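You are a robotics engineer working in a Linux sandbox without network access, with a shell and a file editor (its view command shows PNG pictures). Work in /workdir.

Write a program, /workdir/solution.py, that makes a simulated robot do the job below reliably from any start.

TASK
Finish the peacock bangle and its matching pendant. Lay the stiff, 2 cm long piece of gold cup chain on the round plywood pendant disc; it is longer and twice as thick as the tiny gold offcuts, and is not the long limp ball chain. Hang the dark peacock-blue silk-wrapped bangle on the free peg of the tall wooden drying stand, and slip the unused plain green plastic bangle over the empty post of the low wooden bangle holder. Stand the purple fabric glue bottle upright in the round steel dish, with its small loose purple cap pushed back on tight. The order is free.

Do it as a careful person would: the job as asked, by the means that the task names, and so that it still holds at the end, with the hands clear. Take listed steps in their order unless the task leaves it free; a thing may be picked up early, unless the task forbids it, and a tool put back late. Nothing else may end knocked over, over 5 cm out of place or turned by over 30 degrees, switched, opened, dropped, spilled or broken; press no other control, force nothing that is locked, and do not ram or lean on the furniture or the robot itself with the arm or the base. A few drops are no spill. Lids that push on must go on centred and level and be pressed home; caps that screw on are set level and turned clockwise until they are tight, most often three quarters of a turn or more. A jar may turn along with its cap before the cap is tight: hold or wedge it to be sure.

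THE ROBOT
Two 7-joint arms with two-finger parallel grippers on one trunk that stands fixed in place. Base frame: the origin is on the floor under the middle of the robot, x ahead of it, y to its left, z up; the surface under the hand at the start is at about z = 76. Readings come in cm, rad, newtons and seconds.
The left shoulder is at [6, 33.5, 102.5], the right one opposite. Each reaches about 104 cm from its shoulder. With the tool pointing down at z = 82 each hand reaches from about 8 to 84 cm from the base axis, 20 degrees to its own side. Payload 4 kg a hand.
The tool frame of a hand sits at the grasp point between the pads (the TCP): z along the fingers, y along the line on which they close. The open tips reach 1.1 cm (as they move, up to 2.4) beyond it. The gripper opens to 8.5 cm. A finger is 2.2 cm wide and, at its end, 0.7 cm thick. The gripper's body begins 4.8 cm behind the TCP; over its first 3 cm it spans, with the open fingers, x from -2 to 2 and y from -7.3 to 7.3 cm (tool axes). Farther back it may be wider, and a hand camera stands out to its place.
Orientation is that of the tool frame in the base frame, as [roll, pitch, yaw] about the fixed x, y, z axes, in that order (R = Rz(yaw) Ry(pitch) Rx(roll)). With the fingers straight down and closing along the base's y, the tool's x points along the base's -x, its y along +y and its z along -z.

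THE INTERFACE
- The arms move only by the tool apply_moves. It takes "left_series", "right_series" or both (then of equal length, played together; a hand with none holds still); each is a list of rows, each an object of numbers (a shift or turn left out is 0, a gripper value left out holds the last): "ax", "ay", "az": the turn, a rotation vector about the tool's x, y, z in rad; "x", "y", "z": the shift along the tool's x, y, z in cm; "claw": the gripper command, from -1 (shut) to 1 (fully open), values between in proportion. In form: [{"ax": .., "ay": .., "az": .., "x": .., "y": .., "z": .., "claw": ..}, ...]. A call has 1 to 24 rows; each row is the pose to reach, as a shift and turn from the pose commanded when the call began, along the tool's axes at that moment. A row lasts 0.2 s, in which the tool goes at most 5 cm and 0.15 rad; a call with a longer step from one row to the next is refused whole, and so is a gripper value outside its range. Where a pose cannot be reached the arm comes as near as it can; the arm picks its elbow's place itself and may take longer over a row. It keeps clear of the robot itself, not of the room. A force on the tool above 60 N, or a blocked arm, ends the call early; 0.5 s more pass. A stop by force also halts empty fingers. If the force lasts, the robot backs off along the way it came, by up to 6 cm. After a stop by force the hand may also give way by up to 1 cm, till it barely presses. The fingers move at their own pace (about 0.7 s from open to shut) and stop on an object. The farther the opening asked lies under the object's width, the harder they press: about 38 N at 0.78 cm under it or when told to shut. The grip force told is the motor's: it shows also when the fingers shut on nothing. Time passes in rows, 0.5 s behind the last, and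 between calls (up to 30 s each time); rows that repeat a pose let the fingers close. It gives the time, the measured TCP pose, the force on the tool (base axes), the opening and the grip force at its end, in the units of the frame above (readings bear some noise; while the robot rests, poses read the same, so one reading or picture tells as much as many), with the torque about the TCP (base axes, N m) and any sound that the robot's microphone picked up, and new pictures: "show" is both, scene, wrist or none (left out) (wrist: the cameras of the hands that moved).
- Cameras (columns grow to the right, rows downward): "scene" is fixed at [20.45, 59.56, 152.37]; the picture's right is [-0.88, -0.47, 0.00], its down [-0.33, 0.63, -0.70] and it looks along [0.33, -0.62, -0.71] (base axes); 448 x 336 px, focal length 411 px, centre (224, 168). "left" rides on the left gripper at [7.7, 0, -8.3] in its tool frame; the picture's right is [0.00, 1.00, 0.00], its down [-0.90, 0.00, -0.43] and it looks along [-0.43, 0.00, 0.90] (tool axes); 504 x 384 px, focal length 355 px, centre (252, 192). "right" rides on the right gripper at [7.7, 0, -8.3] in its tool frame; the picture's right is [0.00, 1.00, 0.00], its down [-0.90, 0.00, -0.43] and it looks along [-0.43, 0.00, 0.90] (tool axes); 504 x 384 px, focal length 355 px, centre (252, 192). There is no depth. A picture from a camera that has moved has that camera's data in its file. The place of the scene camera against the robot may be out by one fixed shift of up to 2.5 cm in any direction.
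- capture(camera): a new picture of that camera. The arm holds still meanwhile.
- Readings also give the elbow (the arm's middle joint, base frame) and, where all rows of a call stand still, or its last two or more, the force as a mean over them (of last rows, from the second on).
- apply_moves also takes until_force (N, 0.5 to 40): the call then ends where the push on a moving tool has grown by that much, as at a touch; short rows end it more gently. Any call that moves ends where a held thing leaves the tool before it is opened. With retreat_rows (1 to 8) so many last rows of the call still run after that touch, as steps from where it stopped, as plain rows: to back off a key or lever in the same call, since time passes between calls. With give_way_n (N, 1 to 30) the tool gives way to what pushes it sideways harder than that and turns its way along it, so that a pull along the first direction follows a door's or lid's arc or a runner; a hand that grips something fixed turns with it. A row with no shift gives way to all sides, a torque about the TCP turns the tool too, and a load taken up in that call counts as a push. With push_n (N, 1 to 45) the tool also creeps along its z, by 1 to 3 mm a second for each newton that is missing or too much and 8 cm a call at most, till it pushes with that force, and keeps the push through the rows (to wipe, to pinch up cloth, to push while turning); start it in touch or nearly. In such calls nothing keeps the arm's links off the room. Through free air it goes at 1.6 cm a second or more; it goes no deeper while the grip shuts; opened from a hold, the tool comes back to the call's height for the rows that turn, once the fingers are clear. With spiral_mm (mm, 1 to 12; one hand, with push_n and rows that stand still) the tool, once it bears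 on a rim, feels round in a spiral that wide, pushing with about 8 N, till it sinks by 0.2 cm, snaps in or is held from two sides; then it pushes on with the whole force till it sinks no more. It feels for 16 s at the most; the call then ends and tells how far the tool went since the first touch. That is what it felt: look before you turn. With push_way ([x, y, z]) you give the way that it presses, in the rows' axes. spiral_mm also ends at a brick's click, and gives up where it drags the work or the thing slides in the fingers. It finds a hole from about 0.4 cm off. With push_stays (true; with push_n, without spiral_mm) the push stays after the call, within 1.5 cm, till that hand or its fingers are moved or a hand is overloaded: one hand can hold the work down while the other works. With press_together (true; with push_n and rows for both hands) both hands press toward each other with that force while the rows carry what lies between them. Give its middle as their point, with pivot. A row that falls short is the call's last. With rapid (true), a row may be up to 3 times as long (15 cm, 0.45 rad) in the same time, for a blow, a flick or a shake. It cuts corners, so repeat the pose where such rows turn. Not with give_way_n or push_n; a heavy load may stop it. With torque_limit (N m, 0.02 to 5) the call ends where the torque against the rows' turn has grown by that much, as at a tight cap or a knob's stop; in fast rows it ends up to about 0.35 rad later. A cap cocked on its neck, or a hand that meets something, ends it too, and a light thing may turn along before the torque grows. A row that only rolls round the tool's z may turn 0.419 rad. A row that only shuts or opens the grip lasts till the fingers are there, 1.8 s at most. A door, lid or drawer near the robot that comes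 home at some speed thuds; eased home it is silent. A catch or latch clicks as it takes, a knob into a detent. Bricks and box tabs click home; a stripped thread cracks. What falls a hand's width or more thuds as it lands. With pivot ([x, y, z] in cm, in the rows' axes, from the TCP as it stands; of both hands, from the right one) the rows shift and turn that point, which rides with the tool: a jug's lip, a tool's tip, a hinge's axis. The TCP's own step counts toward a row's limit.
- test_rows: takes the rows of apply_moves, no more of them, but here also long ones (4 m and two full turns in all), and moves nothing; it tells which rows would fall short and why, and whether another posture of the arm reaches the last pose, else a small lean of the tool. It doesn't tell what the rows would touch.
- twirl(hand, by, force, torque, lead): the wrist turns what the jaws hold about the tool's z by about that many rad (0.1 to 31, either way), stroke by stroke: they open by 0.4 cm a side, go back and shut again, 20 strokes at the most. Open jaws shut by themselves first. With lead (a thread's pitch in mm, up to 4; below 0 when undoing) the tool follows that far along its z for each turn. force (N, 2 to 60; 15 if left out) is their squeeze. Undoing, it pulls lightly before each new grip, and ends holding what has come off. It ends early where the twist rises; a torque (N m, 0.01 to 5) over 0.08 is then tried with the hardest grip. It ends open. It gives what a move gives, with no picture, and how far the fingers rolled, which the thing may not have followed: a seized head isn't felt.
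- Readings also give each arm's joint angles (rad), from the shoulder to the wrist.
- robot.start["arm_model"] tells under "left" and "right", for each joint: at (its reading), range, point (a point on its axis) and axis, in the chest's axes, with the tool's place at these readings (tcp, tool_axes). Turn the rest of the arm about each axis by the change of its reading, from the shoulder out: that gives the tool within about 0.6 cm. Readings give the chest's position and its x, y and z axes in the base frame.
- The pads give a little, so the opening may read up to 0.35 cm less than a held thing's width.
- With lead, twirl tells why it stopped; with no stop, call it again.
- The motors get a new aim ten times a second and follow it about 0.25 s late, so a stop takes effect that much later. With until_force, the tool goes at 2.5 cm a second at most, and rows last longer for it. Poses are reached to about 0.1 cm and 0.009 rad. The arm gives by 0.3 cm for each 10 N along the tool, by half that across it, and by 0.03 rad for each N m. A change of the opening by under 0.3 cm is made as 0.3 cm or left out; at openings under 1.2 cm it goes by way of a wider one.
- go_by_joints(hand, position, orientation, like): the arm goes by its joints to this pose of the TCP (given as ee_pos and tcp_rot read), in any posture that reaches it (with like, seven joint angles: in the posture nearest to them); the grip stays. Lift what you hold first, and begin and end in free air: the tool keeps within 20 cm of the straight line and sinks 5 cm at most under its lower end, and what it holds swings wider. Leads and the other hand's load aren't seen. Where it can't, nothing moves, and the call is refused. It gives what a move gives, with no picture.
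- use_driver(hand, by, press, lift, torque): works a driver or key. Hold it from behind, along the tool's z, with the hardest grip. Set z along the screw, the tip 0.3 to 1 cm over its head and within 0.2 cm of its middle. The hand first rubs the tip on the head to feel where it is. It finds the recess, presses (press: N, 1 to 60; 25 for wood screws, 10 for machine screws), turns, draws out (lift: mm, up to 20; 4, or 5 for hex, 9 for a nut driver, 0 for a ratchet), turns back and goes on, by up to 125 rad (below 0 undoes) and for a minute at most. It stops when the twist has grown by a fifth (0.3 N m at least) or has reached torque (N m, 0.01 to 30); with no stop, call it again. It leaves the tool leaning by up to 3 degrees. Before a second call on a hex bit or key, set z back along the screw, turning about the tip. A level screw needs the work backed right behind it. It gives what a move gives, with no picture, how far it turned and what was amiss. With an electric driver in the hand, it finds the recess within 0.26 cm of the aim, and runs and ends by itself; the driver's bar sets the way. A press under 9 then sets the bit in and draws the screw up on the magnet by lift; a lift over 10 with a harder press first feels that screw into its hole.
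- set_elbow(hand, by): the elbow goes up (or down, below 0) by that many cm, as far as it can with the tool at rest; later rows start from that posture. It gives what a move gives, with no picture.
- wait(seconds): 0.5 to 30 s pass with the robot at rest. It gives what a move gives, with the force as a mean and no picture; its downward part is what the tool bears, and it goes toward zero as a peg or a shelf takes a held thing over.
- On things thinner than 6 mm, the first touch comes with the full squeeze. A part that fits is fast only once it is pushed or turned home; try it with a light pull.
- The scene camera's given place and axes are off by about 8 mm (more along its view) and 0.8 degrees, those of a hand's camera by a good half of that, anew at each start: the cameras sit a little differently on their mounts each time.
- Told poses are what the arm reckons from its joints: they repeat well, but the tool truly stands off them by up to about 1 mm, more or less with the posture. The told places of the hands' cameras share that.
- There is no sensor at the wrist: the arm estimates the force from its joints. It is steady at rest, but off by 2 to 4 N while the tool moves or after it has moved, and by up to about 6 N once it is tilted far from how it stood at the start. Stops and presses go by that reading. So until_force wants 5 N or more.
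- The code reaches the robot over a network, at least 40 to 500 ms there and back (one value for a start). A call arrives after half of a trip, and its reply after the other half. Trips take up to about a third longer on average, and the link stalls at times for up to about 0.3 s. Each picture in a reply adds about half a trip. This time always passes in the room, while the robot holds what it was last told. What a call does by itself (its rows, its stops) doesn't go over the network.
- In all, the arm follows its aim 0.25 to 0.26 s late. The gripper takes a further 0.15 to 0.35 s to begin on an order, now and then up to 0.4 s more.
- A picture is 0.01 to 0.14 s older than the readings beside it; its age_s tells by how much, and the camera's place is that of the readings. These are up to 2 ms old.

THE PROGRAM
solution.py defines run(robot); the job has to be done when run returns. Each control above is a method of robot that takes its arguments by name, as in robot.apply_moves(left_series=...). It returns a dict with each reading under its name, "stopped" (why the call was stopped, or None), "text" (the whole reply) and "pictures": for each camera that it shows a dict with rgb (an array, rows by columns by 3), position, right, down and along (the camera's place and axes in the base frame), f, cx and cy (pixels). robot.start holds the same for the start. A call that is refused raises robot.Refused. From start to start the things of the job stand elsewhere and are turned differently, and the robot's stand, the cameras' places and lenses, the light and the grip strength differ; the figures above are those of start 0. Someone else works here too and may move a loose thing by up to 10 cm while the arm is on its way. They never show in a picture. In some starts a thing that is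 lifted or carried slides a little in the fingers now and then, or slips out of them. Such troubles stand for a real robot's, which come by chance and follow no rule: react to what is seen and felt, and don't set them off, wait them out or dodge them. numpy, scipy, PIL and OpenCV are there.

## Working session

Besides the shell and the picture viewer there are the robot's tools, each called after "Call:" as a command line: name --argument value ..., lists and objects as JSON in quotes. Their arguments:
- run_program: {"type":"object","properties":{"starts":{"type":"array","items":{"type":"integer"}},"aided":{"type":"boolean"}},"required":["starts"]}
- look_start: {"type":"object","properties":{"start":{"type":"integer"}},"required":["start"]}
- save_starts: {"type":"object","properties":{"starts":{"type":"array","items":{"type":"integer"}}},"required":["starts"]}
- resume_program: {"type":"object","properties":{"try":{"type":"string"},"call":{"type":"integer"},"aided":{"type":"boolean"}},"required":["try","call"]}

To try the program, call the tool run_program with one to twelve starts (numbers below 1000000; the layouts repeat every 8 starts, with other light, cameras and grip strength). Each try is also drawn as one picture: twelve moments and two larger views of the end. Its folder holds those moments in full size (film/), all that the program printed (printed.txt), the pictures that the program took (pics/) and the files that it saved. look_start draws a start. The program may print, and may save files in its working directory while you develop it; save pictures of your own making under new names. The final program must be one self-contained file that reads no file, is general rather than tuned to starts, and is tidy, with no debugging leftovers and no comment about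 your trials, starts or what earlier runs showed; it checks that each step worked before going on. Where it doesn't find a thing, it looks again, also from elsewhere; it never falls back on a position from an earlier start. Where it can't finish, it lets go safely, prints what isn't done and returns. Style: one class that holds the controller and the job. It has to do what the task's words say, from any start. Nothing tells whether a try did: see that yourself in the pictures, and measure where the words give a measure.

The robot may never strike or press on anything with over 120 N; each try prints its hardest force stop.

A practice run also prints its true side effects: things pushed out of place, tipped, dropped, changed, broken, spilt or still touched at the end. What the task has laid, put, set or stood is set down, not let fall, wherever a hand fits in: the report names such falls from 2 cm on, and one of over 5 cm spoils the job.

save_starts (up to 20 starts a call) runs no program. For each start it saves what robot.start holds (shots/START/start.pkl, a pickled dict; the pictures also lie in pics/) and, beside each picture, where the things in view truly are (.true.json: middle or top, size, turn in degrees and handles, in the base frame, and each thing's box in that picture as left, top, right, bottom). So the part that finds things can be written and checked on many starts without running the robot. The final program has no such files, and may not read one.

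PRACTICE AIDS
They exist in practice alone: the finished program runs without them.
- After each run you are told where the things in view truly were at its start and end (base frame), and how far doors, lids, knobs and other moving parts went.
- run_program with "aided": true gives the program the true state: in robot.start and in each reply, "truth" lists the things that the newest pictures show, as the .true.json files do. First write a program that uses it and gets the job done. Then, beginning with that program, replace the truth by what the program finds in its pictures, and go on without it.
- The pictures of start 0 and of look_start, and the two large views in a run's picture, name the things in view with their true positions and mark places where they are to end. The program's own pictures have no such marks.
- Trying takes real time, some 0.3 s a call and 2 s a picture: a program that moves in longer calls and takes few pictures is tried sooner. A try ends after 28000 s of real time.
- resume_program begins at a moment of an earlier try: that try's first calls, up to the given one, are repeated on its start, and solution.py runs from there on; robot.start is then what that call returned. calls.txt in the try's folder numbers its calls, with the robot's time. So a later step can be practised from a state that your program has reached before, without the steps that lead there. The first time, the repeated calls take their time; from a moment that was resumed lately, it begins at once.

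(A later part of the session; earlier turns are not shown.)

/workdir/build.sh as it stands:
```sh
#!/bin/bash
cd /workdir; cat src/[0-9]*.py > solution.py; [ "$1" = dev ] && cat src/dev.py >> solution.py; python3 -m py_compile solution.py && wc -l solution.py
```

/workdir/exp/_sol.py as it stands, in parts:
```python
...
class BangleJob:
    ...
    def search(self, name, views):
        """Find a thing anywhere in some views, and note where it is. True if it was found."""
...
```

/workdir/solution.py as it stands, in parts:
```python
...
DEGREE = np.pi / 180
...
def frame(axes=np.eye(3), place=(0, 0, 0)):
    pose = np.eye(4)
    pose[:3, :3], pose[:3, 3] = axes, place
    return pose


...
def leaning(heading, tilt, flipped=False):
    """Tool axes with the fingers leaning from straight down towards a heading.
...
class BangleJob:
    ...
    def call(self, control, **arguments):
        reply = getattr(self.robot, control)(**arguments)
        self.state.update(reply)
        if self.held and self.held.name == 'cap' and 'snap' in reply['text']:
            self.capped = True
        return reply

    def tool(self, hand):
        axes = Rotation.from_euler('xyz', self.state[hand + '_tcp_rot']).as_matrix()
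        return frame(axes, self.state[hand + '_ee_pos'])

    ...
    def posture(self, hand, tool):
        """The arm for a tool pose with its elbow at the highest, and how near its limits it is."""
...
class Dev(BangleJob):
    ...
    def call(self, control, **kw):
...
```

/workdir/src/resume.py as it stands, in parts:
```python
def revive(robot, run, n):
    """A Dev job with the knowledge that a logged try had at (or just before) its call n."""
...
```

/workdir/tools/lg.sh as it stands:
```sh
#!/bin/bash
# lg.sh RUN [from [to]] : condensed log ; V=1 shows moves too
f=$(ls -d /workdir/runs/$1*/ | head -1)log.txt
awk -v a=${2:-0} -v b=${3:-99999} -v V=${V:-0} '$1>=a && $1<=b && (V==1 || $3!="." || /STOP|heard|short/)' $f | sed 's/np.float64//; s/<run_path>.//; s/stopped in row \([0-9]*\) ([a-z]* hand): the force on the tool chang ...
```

```bash
cd /workdir; grep -n "== pick\|SETBACK\|go_by_joints\|REFUSED" runs/030_start39/log.txt | cut -c1-200; echo; V=1 W=200 tools/lg.sh 030_start39 $(grep "== pick peacock" runs/030_start39/log.txt | head -1 | awk '{print $1-14}') $(grep "== pick peacock" runs/030_start39/log.txt | head -1 | awk '{print $1+32}')
```

```text
45: 68    98 == pick bottle
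82:101   175 == pick cap
131:149   259 == pick green
173:184   341 == pick peacock
192:203   401 SETBACK peacock bangle the arm did not follow
214:225   411 REFUSED go_by_joints it found no way there; nothing moved
215:225   411 SETBACK peacock bangle it found no way there; nothing moved
238:248   422 REFUSED go_by_joints it found no way there; nothing moved
239:248   422 SETBACK peacock bangle it found no way there; nothing moved
260:266   462 == pick peacock
292:291   525 == pick chain

170 307 FIT green slid [68.43 -5.25 79.4] ax [0. -0. 1.] d [-0.07 -0.03 0.13] 0deg m0.86 v0.92 c0.00
170 307 FIT green turned [68.46 -5.26 79.47] ax [0.03 -0.01 1.] d [-0.01 -0.03 0.09] 2deg m0.85 v0.91 c0.00
170 307 == put green
172 319 . r 21 [51.6 8.47 81.78] hd27 t32 w6.78 g31.6 F [0 0 -1] q [1. 0.7 0.3 1.8 0.4 0.1 -0.9] e133 
173 324 . r 21 [42.71 28.1 92.98] hd58 t45 w6.78 g31.5 F [0 -2 1] q [1. 0.7 -0. 1.6 0.6 0.1 -0.6] e136 
174 326 . r 4 [42.14 30.45 92.92] hd60 t47 w6.78 g31.2 F [0 -1 -1] q [1. 0.7 -0. 1.6 0.6 0. -0.6] e135 
175 327 . r 3 [42.16 30.32 89.97] hd60 t47 w6.78 g31.7 F [0 -1 -1] q [1.1 0.7 0. 1.6 0.6 -0. -0.6] e134 
176 327 FIT green slid [42.39 30.76 88.14] ax [-0.1 -0.18 0.98] d [0.05 0.01 -0.1] 0deg m0.65 v0.89 c0.01
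176 327 FIT green turned [42.34 30.7 88.31] ax [-0.14 -0.24 0.96] d [0.12 -0.01 -0.27] 4deg m0.65 v0.86 c0.01
176 327 FIT holder [46.75 30.94 80.54] ax [1. 0.02 0.] d [-0.23 0.02 0.] 0deg m0.98 v0.70 c0.01
177 328 . r 3 [41.97 30.44 89.85] hd60 t47 w6.78 g31.7 F [0 -1 1] q [1.1 0.7 0.1 1.6 0.6 -0.1 -0.6] e134 
177 328 == bring_in green
178 333 . r 21 {'until_force': 8} [41.83 30.38 80.76] hd60 t47 w6.78 g31.2 F [2 0 1] q [1.2 0.9 0.3 1.7 0.5 -0.3 -0.7] e128 
179 335 . r 7 {'until_force': 5} [41.96 30.36 79.88] hd60 t47 w6.78 g31.7 F [0 0 2] q [1.2 0.9 0.3 1.7 0.5 -0.3 -0.7] e127 STOP r7 touch
180 335 FIT holder [46.68 30.82 80.54] ax [1. 0.01 0.] d [-0.07 -0.12 0.] 0deg m0.98 v0.47 c0.00
180 335 FIT green slid [42.06 30.58 78.1] ax [-0.1 -0.17 0.98] d [-0.14 -0. -0.22] 0deg m0.52 v0.73 c0.00
180 335 FIT green turned [42.02 30.46 78.22] ax [-0.15 -0.25 0.96] d [-0.14 0.02 -0.39] 5deg m0.52 v0.69 c0.00
180 335 == release 
181 337 . r 1 [41.95 30.36 79.87] hd60 t47 w8.29 g0.0 F [-1 0 0] q [1.2 0.9 0.3 1.7 0.5 -0.3 -0.7] e127 
182 339 . r 7 [38.67 24.68 86.03] hd60 t47 w8.29 g0.1 F [1 -1 1] q [1.3 0.7 0.3 1.9 0.5 -0.3 -0.6] e134 
184 341 FIT green [42.25 30.89 77.99] ax [0. 0. 1.] d [0.18 0.31 0.] 0deg m0.50 v0.84 c0.00
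184 341 PLAN peacock ('left', (2.6))
184 341 == pick peacock
186 350 . r 21 [40.36 -14.27 111.93] hd39 t26 w8.29 g0.1 F [1 2 1] q [0. -0.1 -0.3 1.8 -0.2 1. 0.] e144 
187 354 . r 16 [41.99 -55.91 112.09] hd-30 t20 w8.29 g0.0 F [0 1 -3] q [-0.4 0. 0.2 1.7 -0. 1.1 0.1] e145 
188 356 . l 1 [42.01 56. 112.09] hd30 t20 w8.51 g0.1 F [-1 -1 0] q [-1.8 0.2 -1.3 1.6 -2.9 -1.1 3.] e144 
190 361 . l 19 [63.45 16.03 112.06] hd-15 t43 w8.51 g0.1 F [-2 0 0] q [-0.5 0.5 -1.3 1.6 -2.2 -0.8 2.4] e140 
191 363 set_elbow l 0 [63.48 16.03 112.07] hd-15 t43 w8.51 g0.0 F [-2 -1 -1] q [-0.2 0.3 -0.6 1.6 -2.7 -0.6 2.8] e143 
192 366 . l 10 [63.53 15.93 85.24] hd-15 t43 w8.51 g0.1 F [-3 0 0] q [0.7 0.7 0.5 2.1 -2.5 0.4 2.3] e135 
193 366 FIT peacock [70.06 14.23 76.59] ax [0. 0. 1.] d [-0.01 -0.03 0.] 0deg m0.87 v1.00 c0.07
194 367 . l 4 [66.1 15.31 82.31] hd-15 t43 w8.51 g0.0 F [-2 -1 0] q [0.6 0.8 0.5 2. -2.5 0.4 2.3] e132 
195 371 . l 13 {'until_force': 10} [69.4 14.41 78.76] hd-15 t43 w8.51 g0.1 F [-2 0 1] q [0.6 0.9 0.5 1.9 -2.5 0.4 2.3] e128 
196 371 FIT peacock [70. 14.25 76.59] ax [0. 0. 1.] d [-0.06 0.01 0.] 0deg m0.75 v0.93 c0.05
197 372 . l 3 [69.43 14.4 78.67] hd-15 t43 w8.51 g0.1 F [-2 0 1] q [0.6 0.9 0.4 1.9 -2.5 0.4 2.3] e128 
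198 375 . l 6 [69.43 14.39 78.8] hd-15 t43 w5.15 g13.4 F [-2 1 3] q [0.6 0.9 0.5 1.9 -2.5 0.4 2.3] e128 
198 375 == lift 
199 377 . l 5 [69.4 14.41 81.72] hd-15 t43 w5.09 g10.2 F [-2 0 0] q [0.6 0.8 0.4 1.9 -2.5 0.3 2.3] e131 
199 377 == put peacock
201 395 . l 21 [56.72 -0.1 83.3] hd-11 t37 w5.09 g10.2 F [-2 0 0] q [1.1 0.7 0.5 1.9 -2.1 -0. 2.5] e133 
202 400 . l 21 [37.14 -10.24 83.81] hd-6 t32f w5.06 g10.7 F [-2 0 0] q [0.6 1. -1.1 1.8 -1.6 -1.3 3.1] e126 left hand out of reach, approached as far as the arm can: row 21 (row 21: joint 7 at its end
203 401 . l 21 [37.1 -10.23 83.77] hd-6 t32f w5.06 g10.8 F [-2 0 0] q [0.6 1. -1.1 1.8 -1.6 -1.3 3.1] e126 left hand out of reach, approached as far as the arm can: row 1 (row 1: joint 7 at its end (1
203 401 SETBACK peacock bangle the arm did not follow
204 402 == put peacock
205 402 TEST left left hand would fall short: row 2, 3, 4, 5, 6, 7, 8, 9, 10, 11 (row 2: joint 7 at its end (1 is at the shoulder); short by 2.2 cm and 0.105 rad; another posture of the arm reaches th
206 402 TEST left left hand would fall short: row 2, 3, 4, 5, 6, 7, 8, 9, 10, 11 (row 2: joint 7 at its end (1 is at the shoulder); short by 2.3 cm and 0.087 rad; another posture of the arm reaches th
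207 402 TEST left left hand would fall short: row 2, 3, 4, 5, 6, 7, 8, 9, 10, 11 (row 2: joint 7 at its end (1 is at the shoulder); short by 3.3 cm and 0.087 rad; another posture of the arm reaches th
208 402 TEST left left hand would fall short: row 1, 2, 3, 4, 5, 6, 7, 8, 9, 10, 11 (row 1: joint 7 at its end (1 is at the shoulder); short by 13.6 cm and 0.0 rad; another posture of the arm reaches 
209 402 TEST left left hand would fall short: row 1, 2, 3, 4, 5, 6, 7, 8, 9, 10, 11 (row 1: joint 7 at its end (1 is at the shoulder); short by 14.6 cm and 0.0 rad; another posture of the arm reaches 
210 402 TEST left left hand would fall short: row 1, 2, 3, 4, 5, 6, 7, 8, 9, 10, 11 (row 1: joint 7 at its end (1 is at the shoulder); short by 13.6 cm and 0.0 rad; another posture of the arm reaches 
211 402 TEST left left hand would fall short: row 2, 3, 4, 5, 6, 7, 8, 9, 10, 11 (row 2: joint 7 at its end (1 is at the shoulder); short by 13.9 cm and 0.105 rad; another posture of the arm reaches t
212 402 TEST left left hand would fall short: row 1, 2, 3, 4, 5, 6, 7, 8, 9, 10, 11 (row 1: joint 7 at its end (1 is at the shoulder); short by 13.6 cm and 0.0 rad; another posture of the arm reaches 
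213 402 TEST left left hand would fall short: row 1, 2, 3, 4, 5, 6, 7, 8, 9, 10, 11 (row 1: joint 7 at its end (1 is at the shoulder); short by 13.6 cm and 0.0 rad; another posture of the arm reaches 
214 402 TEST left left hand would fall short: row 2, 3, 4, 5, 6, 7, 8, 9, 10, 11 (row 2: joint 7 at its end (1 is at the shoulder); short by 2.6 cm and 0.087 rad; another posture of the arm reaches th
215 402 TEST left left hand would fall short: row 1, 2, 3, 4, 5, 6, 7, 8, 9, 10, 11 (row 1: joint 7 at its end (1 is at the shoulder); short by 13.6 cm and 0.0 rad; another posture of the arm reaches 
216 402 TEST left left hand would fall short: row 1, 2, 3, 4, 5, 6, 7, 8, 9, 10, 11 (row 1: joint 7 at its end (1 is at the shoulder); short by 13.6 cm and 0.0 rad; another posture of the arm reaches 
```

```bash
cd /workdir; python3 - <<'E'
import re,glob
for f in sorted(glob.glob('runs/030*/log.txt')+glob.glob('runs/021*/log.txt')):
    out=[];step='';last={'l':0,'r':0}
    for l in open(f):
        m=re.search(r'== (\w+ \w*)',l)
        if m: step=m.group(1)
        m=re.search(r'^\s*(\d+)\s+\d+\s+(\S+) ([lr]) .* q \[([^\]]*)\]',l)
        if m:
            q=[float(x) for x in m.group(4).split()]
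            s=int(abs(q[4])>2.0)
            if s!=last[m.group(3)]: out.append('%s%s@%s(%s)'%(m.group(3),'+' if s else '-',m.group(1),step.strip())); last[m.group(3)]=s
    print(f[5:16],' '.join(out))
E
V=1 W=150 tools/lg.sh 030_start39 66 150 | grep " l \|== "
```

```text
021_start24 r+@111(pick cap) r-@115(lift) r+@117(put cap) r-@155(pick green) r+@163(shed_threads) r-@165(shed_threads)
021_start25 r+@107(pick cap) r-@163(shed_threads)
021_start26 l+@123(put cap) l-@152(pick green) r+@507(survey) r-@510(survey)
021_start27 r+@122(look_round) r-@126(look_round)
021_start28 r+@107(pick cap) r-@109(pick cap)
021_start29 l+@122(put cap) l-@151(pick green) l+@188(pick peacock) l-@200(look_round)
021_start30 r+@113(pick cap) r-@120(put cap) l+@125(put cap) l-@152(pick green)
021_start31 
030_start32 r+@110(pick cap) r-@156(pick green) r+@164(shed_threads) r-@166(shed_threads) r+@177(bring_in green) r-@186(pick peacock)
030_start33 r+@106(pick cap) r-@116(put cap) r+@117(put cap) l+@122(put cap) r-@138(press_cap) r+@147(release) l-@153(pick green) r-@165(shed_threads) r+@167(shed_threads) r-@171(put green) r+@184(pick peacock) r-@251(look_round)
030_start34 l+@123(put cap) l-@151(pick green)
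030_start35 
030_start36 l+@283(pick peacock) l-@292(put peacock) l+@344(set_aside) l-@351(look_round)
030_start37 
030_start38 r+@110(pick cap) r-@128(bring_in cap) r+@162(shed_threads) r-@164(shed_threads) r+@168(put green) r-@169(put green) r+@173(bring_in green) r-@181(pick peacock)
030_start39 l+@118(put cap) l-@202(put peacock)
 68 98 == pick bottle
 69 112 . l 1 [42.02 56. 111.95] hd30 t20 w6.05 g0.1 F [-1 -1 1] q [0.3 -0. 0.9 1.7 -0. 1.1 0.1] e145 
 71 118 . l 21 [51.53 23.04 111.92] hd12 t27f w6.05 g0.1 F [-2 0 0] q [0.7 0.1 0.4 1.7 0.3 1. 1.1] e144 
 72 121 . l 16 [58.11 -0.02 112.11] hd4 t33f w6.05 g0.0 F [-1 1 0] q [0.9 0.4 0.2 1.2 0.4 1.1 2.2] e141 
 73 124 . l 10 [58.13 0.06 86.62] hd4 t33f w6.05 g0.0 F [-2 0 1] q [1. 0.7 0.3 1.7 0.5 0.4 1.9] e134 
 75 126 . l 4 [60.41 0.16 83.24] hd5 t33f w6.05 g0.1 F [-3 0 0] q [0.9 0.8 0.3 1.6 0.5 0.4 1.9] e132 
 76 129 . l 12 {'until_force': 10} [63.08 0.39 79.19] hd5 t33f w6.05 g0.1 F [-3 -1 0] q [0.9 0.9 0.3 1.6 0.5 0.3 1.9] e129 
 78 130 . l 3 [63.38 0.47 79.13] hd4 t33f w6.05 g0.1 F [-3 -1 0] q [0.9 0.9 0.3 1.6 0.5 0.3 1.9] e129 
 79 132 . l 1 [63.38 0.44 79.15] hd4 t33f w3.84 g32.7 F [-3 -2 -1] q [0.9 0.9 0.3 1.6 0.5 0.3 1.9] e129 
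 79 132 == lift 
 80 134 . l 5 [63.34 0.41 82.11] hd4 t33f w3.84 g32.5 F [-2 1 0] q [0.9 0.8 0.3 1.6 0.5 0.4 1.9] e130 
 80 134 == put bottle
 82 147 . l 21 [80.76 -2.12 86.13] hd-22 t47 w3.84 g32.9 F [-2 -1 0] q [0.5 1. 0.1 1.2 -0.2 0.1 1.1] e126 
 83 151 . l 15 [84.44 -12.99 89.62] hd-30 t57 w3.84 g32.3 F [-2 1 -2] q [0.6 1.1 0.1 1. -0.7 0.1 0.6] e122 
 84 152 . l 3 [84.3 -13.02 88.66] hd-30 t57 w3.84 g33.2 F [-2 0 -2] q [0.6 1.1 0.1 1. -0.7 0.1 0.6] e121 
 92 164 . l 3 [84.33 -13.21 88.56] hd-30 t57 w3.84 g32.2 F [-1 0 -1] q [0.6 1.1 0.1 1. -0.7 0.1 0.6] e121 
 92 164 == bring_in bottle
 93 167 . l 10 {'until_force': 8} [84.2 -13.21 84.94] hd-30 t57 w3.84 g32.9 F [-1 0 -2] q [0.5 1.2 -0. 1. -0.6 -0. 0.6] e119 
 94 169 . l 12 {'until_force': 5} [84.19 -13.21 83.95] hd-30 t57 w3.84 g33.0 F [-2 0 1] q [0.5 1.2 -0. 1. -0.6 -0. 0.6] e119 STOP r9 touch
 96 169 == release 
 97 171 . l 1 [84.19 -13.22 83.97] hd-30 t57 w6.08 g0.0 F [-2 1 0] q [0.5 1.2 -0. 1. -0.6 -0. 0.6] e119 
 98 173 . l 7 [77.62 -9.43 88.89] hd-30 t57 w6.08 g0.1 F [-1 -1 0] q [0.4 1. -0.2 1.4 -0.5 -0.2 0.6] e127 
101 175 == pick cap
105 186 . l 1 [77.63 -9.44 88.88] hd-30 t57 w2.50 g0.0 F [-1 -1 -1] q [0.4 1. -0.2 1.4 -0.5 -0.2 0.6] e127 
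107 191 . l 17 [44.84 9.6 88.85] hd-75 t55 w2.50 g0.1 F [0 0 -2] q [-0.8 1.1 -1.2 2.2 0.4 0. 0.9] e123 
108 196 set_elbow l 0 [44.78 9.54 88.84] hd-75 t55 w2.50 g0.0 F [0 -1 -1] q [-0.6 0.8 -0.7 2.3 -1.5 0.4 2.8] e133 left hand out of reach, approached a
109 198 . l 4 [44.71 9.47 84.31] hd-75 t55 w2.50 g0.1 F [0 -1 -1] q [-0.3 0.8 -0.4 2.3 -1.7 0.7 3.1] e132 
111 200 . l 4 [45.53 6.44 82.1] hd-75 t55 w2.50 g0.1 F [-1 -2 -1] q [0.1 0.8 0. 2.3 -1.9 1. 3.1] e131 
112 203 . l 13 {'until_force': 10} [46.62 2.45 79.2] hd-75 t55 w2.50 g0.0 F [-1 -2 0] q [0.2 0.9 0.1 2.2 -2. 1. 3.1] e128 
114 204 . l 3 [46.62 2.47 79.18] hd-75 t55 w2.50 g0.1 F [-2 -1 0] q [0.2 0.9 0.1 2.2 -2. 1. 3.1] e128 
115 206 . l 1 [46.61 2.47 79.18] hd-75 t55 w1.12 g32.7 F [-1 -1 0] q [0.2 0.9 0.1 2.2 -2. 1. 3.1] e128 
115 206 == lift 
116 207 . l 5 [46.6 2.5 82.16] hd-75 t55 w1.12 g32.6 F [-2 -1 -1] q [0.2 0.8 0.1 2.2 -1.9 1. 3.] e131 
116 207 == put cap
118 216 . l 21 [72.2 -12.26 82.35] hd-43 t52 w1.12 g32.4 F [-1 1 -1] q [0.6 1. 0. 1.4 -2.3 0.2 2.4] e125 
119 220 . l 15 [84.37 -13.31 99.19] hd-30 t55 w1.12 g32.9 F [-2 0 1] q [0.4 1. -0.5 0.8 -2.3 -0.4 2.6] e124 
120 222 . l 3 [84.46 -13.33 95.99] hd-30 t55 w1.12 g32.9 F [-2 1 -1] q [0.4 1.1 -0.4 0.9 -2.3 -0.4 2.6] e123 
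128 233 . l 3 [84.45 -13.36 96.07] hd-30 t55 w1.12 g32.6 F [-2 0 0] q [0.4 1.1 -0.4 0.9 -2.3 -0.4 2.6] e123 
128 233 == bring_in cap
129 235 . l 9 {'until_force': 8} [84.45 -13.38 92.98] hd-30 t55 w1.12 g32.8 F [-2 0 0] q [0.4 1.1 -0.4 0.9 -2.2 -0.3 2.5] e122 
130 238 . l 13 {'until_force': 5} [84.46 -13.41 92.08] hd-30 t56 w1.12 g32.8 F [-2 0 1] q [0.4 1.1 -0.3 0.9 -2.2 -0.3 2.4] e122 STOP r10 touch
132 238 == press_cap 
133 240 . l 3 [84.5 -13.38 92.07] hd-30 t55 w1.12 g32.9 F [-2 0 3] q [0.4 1.1 -0.4 0.9 -2.2 -0.3 2.5] e122 
134 241 . l 3 [84.45 -13.39 92.05] hd-30 t55 w1.12 g32.6 F [-2 0 4] q [0.4 1.1 -0.3 0.9 -2.2 -0.3 2.4] e122 
135 243 . l 3 [84.51 -13.39 92.04] hd-30 t55 w1.12 g33.2 F [-3 0 5] q [0.4 1.1 -0.3 0.9 -2.2 -0.3 2.4] e122 
136 244 . l 3 [84.47 -13.43 92.02] hd-30 t56 w1.12 g32.8 F [-2 0 7] q [0.4 1.1 -0.3 0.9 -2.2 -0.3 2.4] e122 
137 245 . l 3 [84.51 -13.45 92.] hd-30 t56 w1.12 g32.8 F [-3 0 8] q [0.4 1.1 -0.3 0.9 -2.2 -0.2 2.4] e122 
138 246 . l 3 [84.47 -13.42 91.9] hd-30 t56 w1.12 g33.1 F [-2 -1 8] q [0.4 1.1 -0.3 0.9 -2.2 -0.2 2.4] e122 heard: snap
139 248 . l 3 [84.46 -13.44 91.89] hd-30 t56 w1.12 g33.2 F [-2 -1 10] q [0.4 1.1 -0.3 0.9 -2.2 -0.2 2.4] e122 
140 249 . l 3 [84.51 -13.43 91.89] hd-30 t56 w1.12 g32.8 F [-2 -1 11] q [0.4 1.1 -0.3 0.9 -2.2 -0.2 2.4] e122 
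141 250 . l 3 [84.46 -13.43 91.88] hd-30 t56 w1.12 g32.5 F [-2 -1 13] q [0.4 1.1 -0.3 0.9 -2.2 -0.2 2.4] e122 
142 252 . l 3 [84.47 -13.4 91.88] hd-30 t56 w1.12 g32.4 F [-2 -1 13] q [0.4 1.1 -0.3 0.9 -2.2 -0.2 2.4] e122 
143 253 . l 3 [84.49 -13.44 91.87] hd-30 t57 w1.12 g32.8 F [-2 0 15] q [0.4 1.1 -0.3 0.9 -2.2 -0.2 2.4] e122 
144 254 . l 3 [84.55 -13.39 91.96] hd-30 t55 w1.12 g32.6 F [-2 -2 1] q [0.4 1.1 -0.4 0.9 -2.2 -0.3 2.4] e121 
144 254 == release 
145 255 . l 1 [84.52 -13.38 91.8] hd-30 t55 w2.53 g0.0 F [-3 0 0] q [0.4 1.1 -0.4 0.9 -2.2 -0.3 2.4] e121 
146 257 . l 7 [78.18 -9.68 96.94] hd-30 t55 w2.53 g0.1 F [-3 0 0] q [0.4 0.9 -0.2 1.3 -2.1 -0.1 2.2] e130 
149 259 == pick green
```

```bash
cd /workdir; cat src/resume.py; cat > exp/x11.py <<'E'

def run(robot):
    np.set_printoptions(precision=2, suppress=True, linewidth=200)
    j = revive(robot, '030_start39', 188)
    h='left'
    def show(t): print(t, j.tool(h)[:3,3].round(1), np.round(j.state[h+'_joint angles'],2), 't%.0f'%j.state['time_s'])
    def gbj(T, like=None):
        like = j.posture(h,T).joints if like is None else like
        try:
            r=j.call('go_by_joints', hand=h, position=T[:3,3].tolist(), orientation=Rotation.from_matrix(T[:3,:3]).as_euler('xyz').tolist(), like=[float(a) for a in like]); show('ok'); return True
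        except robot.Refused as e: print('refused', e); return False
    show('start'); print(np.round(j.posture(h,j.tool(h)).joints,2))
    if not gbj(j.tool(h)):
        T=frame(leaning(-15*DEGREE,43*DEGREE),[63.45,16.03,112]); print(np.round(j.posture(h,T).joints,2))
        gbj(T)
E
./build.sh dev; cat src/resume.py exp/x11.py >> solution.py; grep -n "^ *18[89]\|^ *190" runs/030_start39/calls.txt | head
```

```text
def revive(robot, run, n):
    """A Dev job with the knowledge that a logged try had at (or just before) its call n."""
    np.set_printoptions(precision=2, suppress=True, linewidth=200)
    import glob
    d = pickle.load(open(glob.glob('/workdir/runs/%s*/dev.pkl' % run)[0], 'rb'))
    now = dict(robot.start)

    class R:
        start = d['start']
        def __getattr__(s, k): return getattr(robot, k)
    j = Dev(R()); j.clutter, j.table, j.mounts, j.gains = d['world']
    p = [p for p in d['pics'] if p['n'] <= n][-1]
    j.state.update(p['state']); j.state.update(now); j.places = dict(p['places']); j.held = p['held']; j.surveys = 1; j.table_edge = d.get('edge', 35); j.n = n
    return j


def finish(j):
    pickle.dump(dict(pics=j.pics, start=j.robot.start, world=(j.clutter, j.table, j.mounts, j.gains), edge=j.table_edge), open('dev.pkl', 'wb'))
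1604 solution.py
188:188 355.8 s apply_moves
189:189 356.1 s test_rows
190:190 360.6 s apply_moves
```

Call:
resume_program --try "030_start39" --call 188

```text
start 39: the program ran to its end; ended at 366 s after 1 calls; force stops 0; side effects: none; picture: runs/035_start39/film.png
truly, at the start (base frame, cm): gold cup chain middle [40.8, 18.7, 76.2], turned -19.0 degrees; plywood pendant disc middle [32.8, 7.4, 76.1], turned 166.0 degrees; peacock silk bangle middle [70.1, 14.2, 76.6], turned -90.0 degrees; drying peg top [45.0, -30.5, 92.7], turned -90.0 degrees; plastic bangle middle [68.5, -5.4, 76.6], turned -90.0 degrees; front bangle post top [42.4, 31.0, 77.4], turned -90.0 degrees; fabric glue bottle middle [63.2, 0.3, 77.9], turned 94.0 degrees; steel dish middle [85.5, -13.6, 77.6], turned -102.0 degrees; beaded silk bangle middle [43.2, -19.5, 89.7], turned -90.0 degrees; beaded silk bangle middle [45.6, -19.5, 89.7], turned -90.0 degrees; beaded silk bangle middle [48.0, -19.5, 89.7], turned -90.0 degrees; drying stand middle [46.0, -25.0, 84.7], turned -90.0 degrees; plastic bangle middle [51.5, 31.1, 82.9], turned -18.0 degrees; glue cap middle [47.0, 1.0, 77.5], turned -90.0 degrees; plastic bangle middle [51.7, 30.8, 81.7], turned -36.0 degrees; plastic bangle middle [51.6, 31.0, 80.5], turned -54.0 degrees
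truly, at the end (base frame, cm): gold cup chain middle [40.8, 18.7, 76.2], turned -19.0 degrees; plywood pendant disc middle [32.8, 7.4, 76.1], turned 166.0 degrees; peacock silk bangle middle [70.1, 14.2, 76.6], turned -90.0 degrees; drying peg top [45.0, -30.5, 92.7], turned -90.0 degrees; plastic bangle middle [42.2, 30.8, 78.0], turned -15.0 degrees; front bangle post top [42.4, 30.9, 77.4], turned -90.0 degrees; fabric glue bottle middle [85.9, -14.1, 84.0], turned -135.0 degrees; steel dish middle [85.6, -13.7, 77.6], turned -102.0 degrees; plastic bangle middle [51.4, 31.0, 82.9], turned -18.0 degrees; plastic bangle middle [51.6, 30.7, 81.7], turned -36.0 degrees; silk strand middle [58.7, 45.1, 76.1]; plastic bangle middle [51.5, 31.0, 80.5], turned -54.0 degrees; plastic bangle middle [51.4, 30.7, 79.3], turned -72.0 degrees; beaded silk bangle middle [43.2, -19.5, 89.7], turned -90.0 degrees; beaded silk bangle middle [45.6, -19.5, 89.7], turned -90.0 degrees; bangle holder middle [47.0, 30.9, 80.6], turned -90.0 degrees
truly, parts that move: tweezer leg turns from 0 (shut) to 5 (open) degrees: -0 at the start, -0 to -0 on the way, -0 at the end
start [ 42.   56.  112.1] [-1.76  0.16 -1.34  1.63 -2.94 -1.13  3.01] t356
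[-0.57  0.01  0.    1.67 -0.01  1.11  0.05]
ok [ 42.1  56.  112.1] [-0.5   0.02  0.09  1.66 -0.03  1.12  0.08] t366
```

View /workdir/runs/035_start39/film.png

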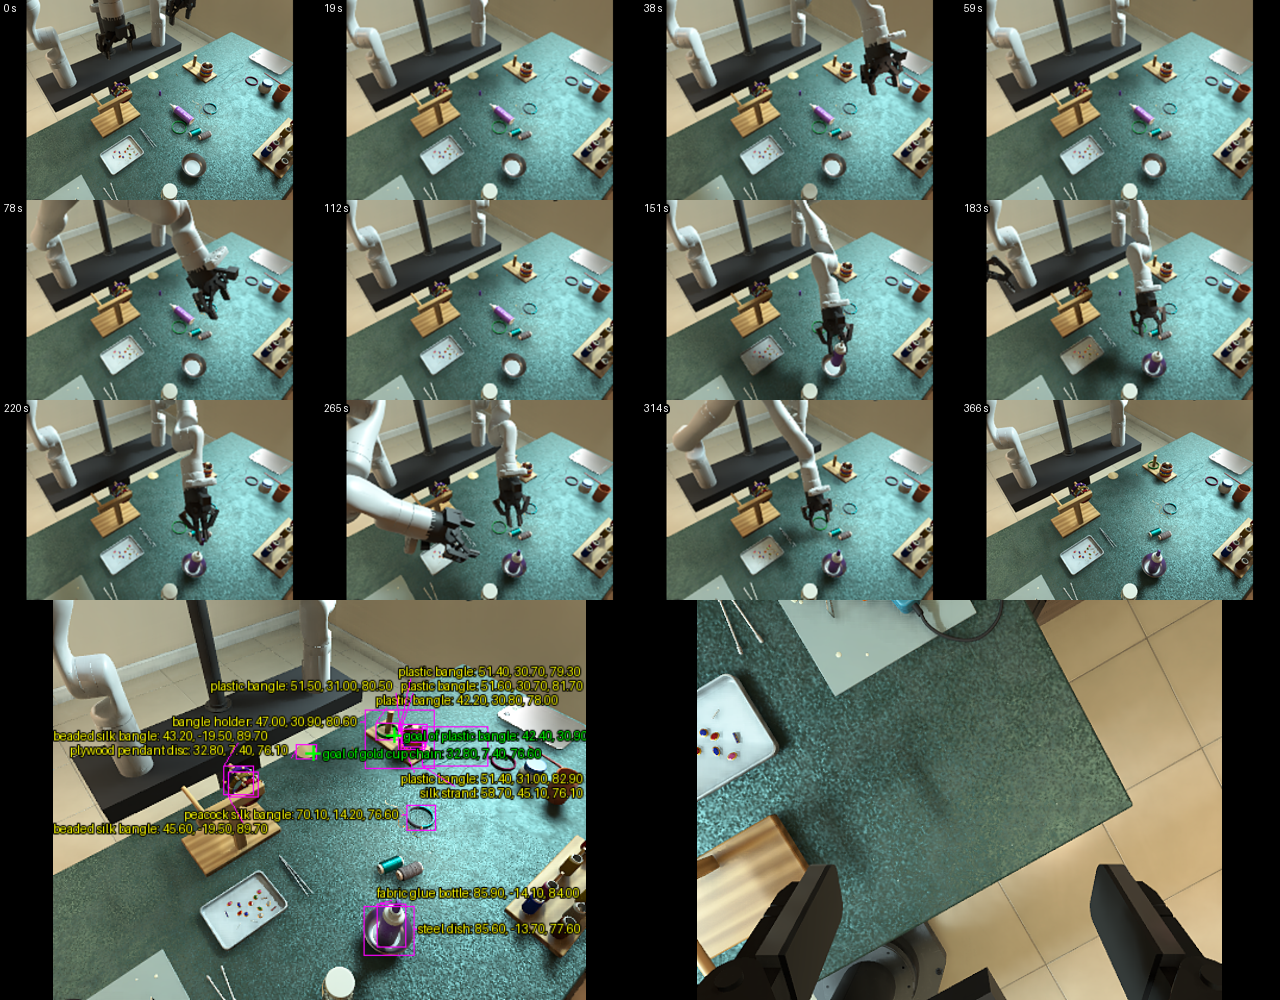

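```bash
cd /workdir; a=$(grep "== pick green" runs/030_start36/log.txt | head -1 | awk '{print $1}'); V=1 W=170 tools/lg.sh 030_start36 $((a+6)) $((a+36)); for r in runs/030*; do grep "FIT green slid" $r/log.txt | sed 's/  */ /g; s/\[ /[/g' | awk -v r=$r '{printf "%s ", $0 ~ /d \[/ ? substr($0, index($0,"d [")+2, 22) : ""} END {print ""}' | cut -c1-200; done
```

```text
157 280 . r 21 [67.56 -12.19 95.55] hd34 t37 w8.53 g0.1 F [0 -1 2] q [0.5 0.6 0.5 1.7 -1. 0.6 0.8] e138 
158 282 . r 11 [63.36 -3.91 95.42] hd-15 t35 w8.53 g0.0 F [0 -1 1] q [1.3 0.9 1.2 1.5 -0.6 0.8 -0.4] e128 
159 285 set_elbow r 0 [63.41 -3.94 95.47] hd-15 t35 w8.53 g0.1 F [-1 0 1] q [1. 0.7 0.4 1.5 0.3 0.7 -1.1] e136 
160 287 . r 5 [63.42 -3.92 85.8] hd-15 t35 w8.53 g0.0 F [0 -1 0] q [1. 0.8 0.5 1.6 0.3 0.5 -1.2] e131 
161 287 FIT green [68.48 -5.29 76.64] ax [0. 0. 1.] d [-0.02 0.02 0.] 0deg m0.93 v1.00 c0.00
162 288 . r 4 [65.65 -4.53 82.49] hd-15 t35 w8.53 g0.1 F [-1 -1 1] q [0.9 0.9 0.5 1.5 0.3 0.4 -1.2] e129 
163 292 . r 12 {'until_force': 10} [68.42 -5.28 78.45] hd-15 t35 w8.53 g0.0 F [-1 0 1] q [0.9 1. 0.5 1.5 0.3 0.4 -1.2] e125 
164 292 FIT green [68.44 -5.29 76.64] ax [0. 0. 1.] d [-0.05 0. 0.] 0deg m0.88 v0.95 c0.01
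165 293 . r 3 [68.37 -5.26 78.42] hd-15 t35 w8.53 g0.1 F [0 0 0] q [0.9 1. 0.4 1.5 0.3 0.4 -1.2] e126 
166 295 . r 6 [68.37 -5.25 78.45] hd-15 t35 w6.79 g28.9 F [0 0 1] q [0.9 1. 0.4 1.5 0.3 0.4 -1.2] e126 
166 295 == lift 
166 295 == shed_threads 
167 299 . r 14 [66.48 -4.73 82.14] hd-15 t84 w6.79 g28.1 F [-1 -2 0] q [1.6 1.8 1.4 1.7 -0. 0.1 -1.8] e91 
169 305 . r 13 [68.39 -5.24 80.43] hd-15 t35 w6.79 g28.1 F [0 -2 0] q [0.8 0.9 0.4 1.4 0.3 0.4 -1.2] e127 
170 306 . r 3 [68.33 -5.28 81.47] hd-14 t35 w6.79 g28.0 F [0 -2 0] q [0.8 0.9 0.4 1.5 0.3 0.4 -1.2] e128 
171 306 FIT green slid [68.44 -5.31 79.52] ax [-0.01 -0.01 1.] d [-0.05 0.01 0.13] 0deg m0.88 v0.95 c0.00
171 306 FIT green turned [68.42 -5.3 79.55] ax [-0.04 0. 1.] d [-0.05 0.01 0.1] 2deg m0.89 v0.94 c0.00
171 306 == put green
173 316 . r 21 [51.01 9.46 81.87] hd29 t33 w6.79 g28.2 F [-1 -1 1] q [1. 0.7 0.2 1.8 0.5 0.1 -0.9] e134 
174 321 . r 22 [42.2 30.49 92.85] hd60 t47 w6.76 g26.5 F [0 0 2] q [1. 0.7 -0.1 1.6 0.7 0.1 -0.7] e135 
175 322 . r 3 [42.17 30.37 89.97] hd60 t47 w6.76 g26.7 F [0 0 3] q [1.1 0.7 0.1 1.6 0.6 -0. -0.7] e134 
176 322 FIT green slid [42.53 30.97 88.39] ax [-0.1 -0.18 0.98] d [0.35 -0. -0.07] 0deg m0.64 v0.89 c0.01
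176 322 FIT green turned [42.47 30.85 88.39] ax [-0.15 -0.26 0.95] d [0.27 0. -0.17] 6deg m0.65 v0.87 c0.01
176 322 FIT holder [46.88 31.04 80.59] ax [1. 0.02 0.] d [-0.16 0.17 0.] 0deg m0.94 v0.67 c0.02
177 324 . r 3 [41.89 30.41 89.54] hd60 t47 w6.76 g26.2 F [0 0 1] q [1.1 0.7 0.1 1.6 0.6 -0.1 -0.7] e133 
177 324 == bring_in green
178 326 . r 20 {'until_force': 8} [41.91 30.37 87.72] hd60 t47 w0.00 g16.8 F [0 0 2] q [1.2 0.8 0.2 1.6 0.7 -0.1 -0.8] e132 STOP stopped in row 4 (right hand): the held t
178 326 SETBACK green bangle it slipped out of the fingers
180 329 . r 13 [42.53 31.92 87.28] hd61 t53 w0.00 g21.9 F [0 0 3] q [1.3 0.8 0.4 1.7 0.6 -0.3 -0.7] e130 STOP stopped in row 7 (right hand): the force on the tool passed 
180 329 == look_round 
182 334 . r 21 [42.35 -6.14 112.09] hd45 t31 w0.00 g21.2 F [0 1 1] q [-0.1 -0. -0.7 1.8 -0.2 0.9 -0.1] e144 
183 339 . r 19 [41.99 -55.99 112.16] hd-30 t20 w0.00 g21.5 F [1 0 1] q [-0.7 0. -0.1 1.7 -0. 1.1 0.1] e144 
184 341 . l 1 [41.91 55.87 112.19] hd31 t20 w8.53 g0.0 F [1 0 0] q [0.5 -0. 1.1 1.7 0. 1.1 0.1] e145 
186 346 . l 21 [35.78 43.35 112.16] hd-58 t38 w8.53 g0.0 F [1 0 0] q [0.2 0.1 1.3 1.8 -0.7 1.7 2.1] e144 
187 347 . l 3 [35.5 42.74 112.28] hd-60 t40 w8.53 g0.2 F [2 1 -1] q [0.2 0.1 1.3 1.8 -0.7 1.7 2.2] e144 
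[73.5 -10.45 79.48] ax [47.35 25.96 88.17] ax [47.13 25.45 78.2 ] ax 
[73.48 -0.3 79.59] ax  [47.21 35.63 88.02] ax [47. 35.6 78.2] ax [-0 
[78.65 -5.34 79.47] ax [52.37 30.86 88.26] ax [52.19 30.67 78.5 ] ax 
[73.46 -5.49 79.58] ax [47.54 30.88 88.01] ax [47.16 30.72 78.24] ax 
[68.44 -5.31 79.52] ax [42.53 30.97 88.39] ax 
[78.46 -0.48 79.57] ax [52.4 35.73 88.13] ax  [52. 35.72 78.48] ax [ 
[78.55 -10.3 79.56] ax [52.25 25.96 88.16] ax [52.14 25.98 78.63] ax 
[68.43 -5.25 79.4 ] ax [42.39 30.76 88.14] ax [42.06 30.58 78.1 ] ax 
```

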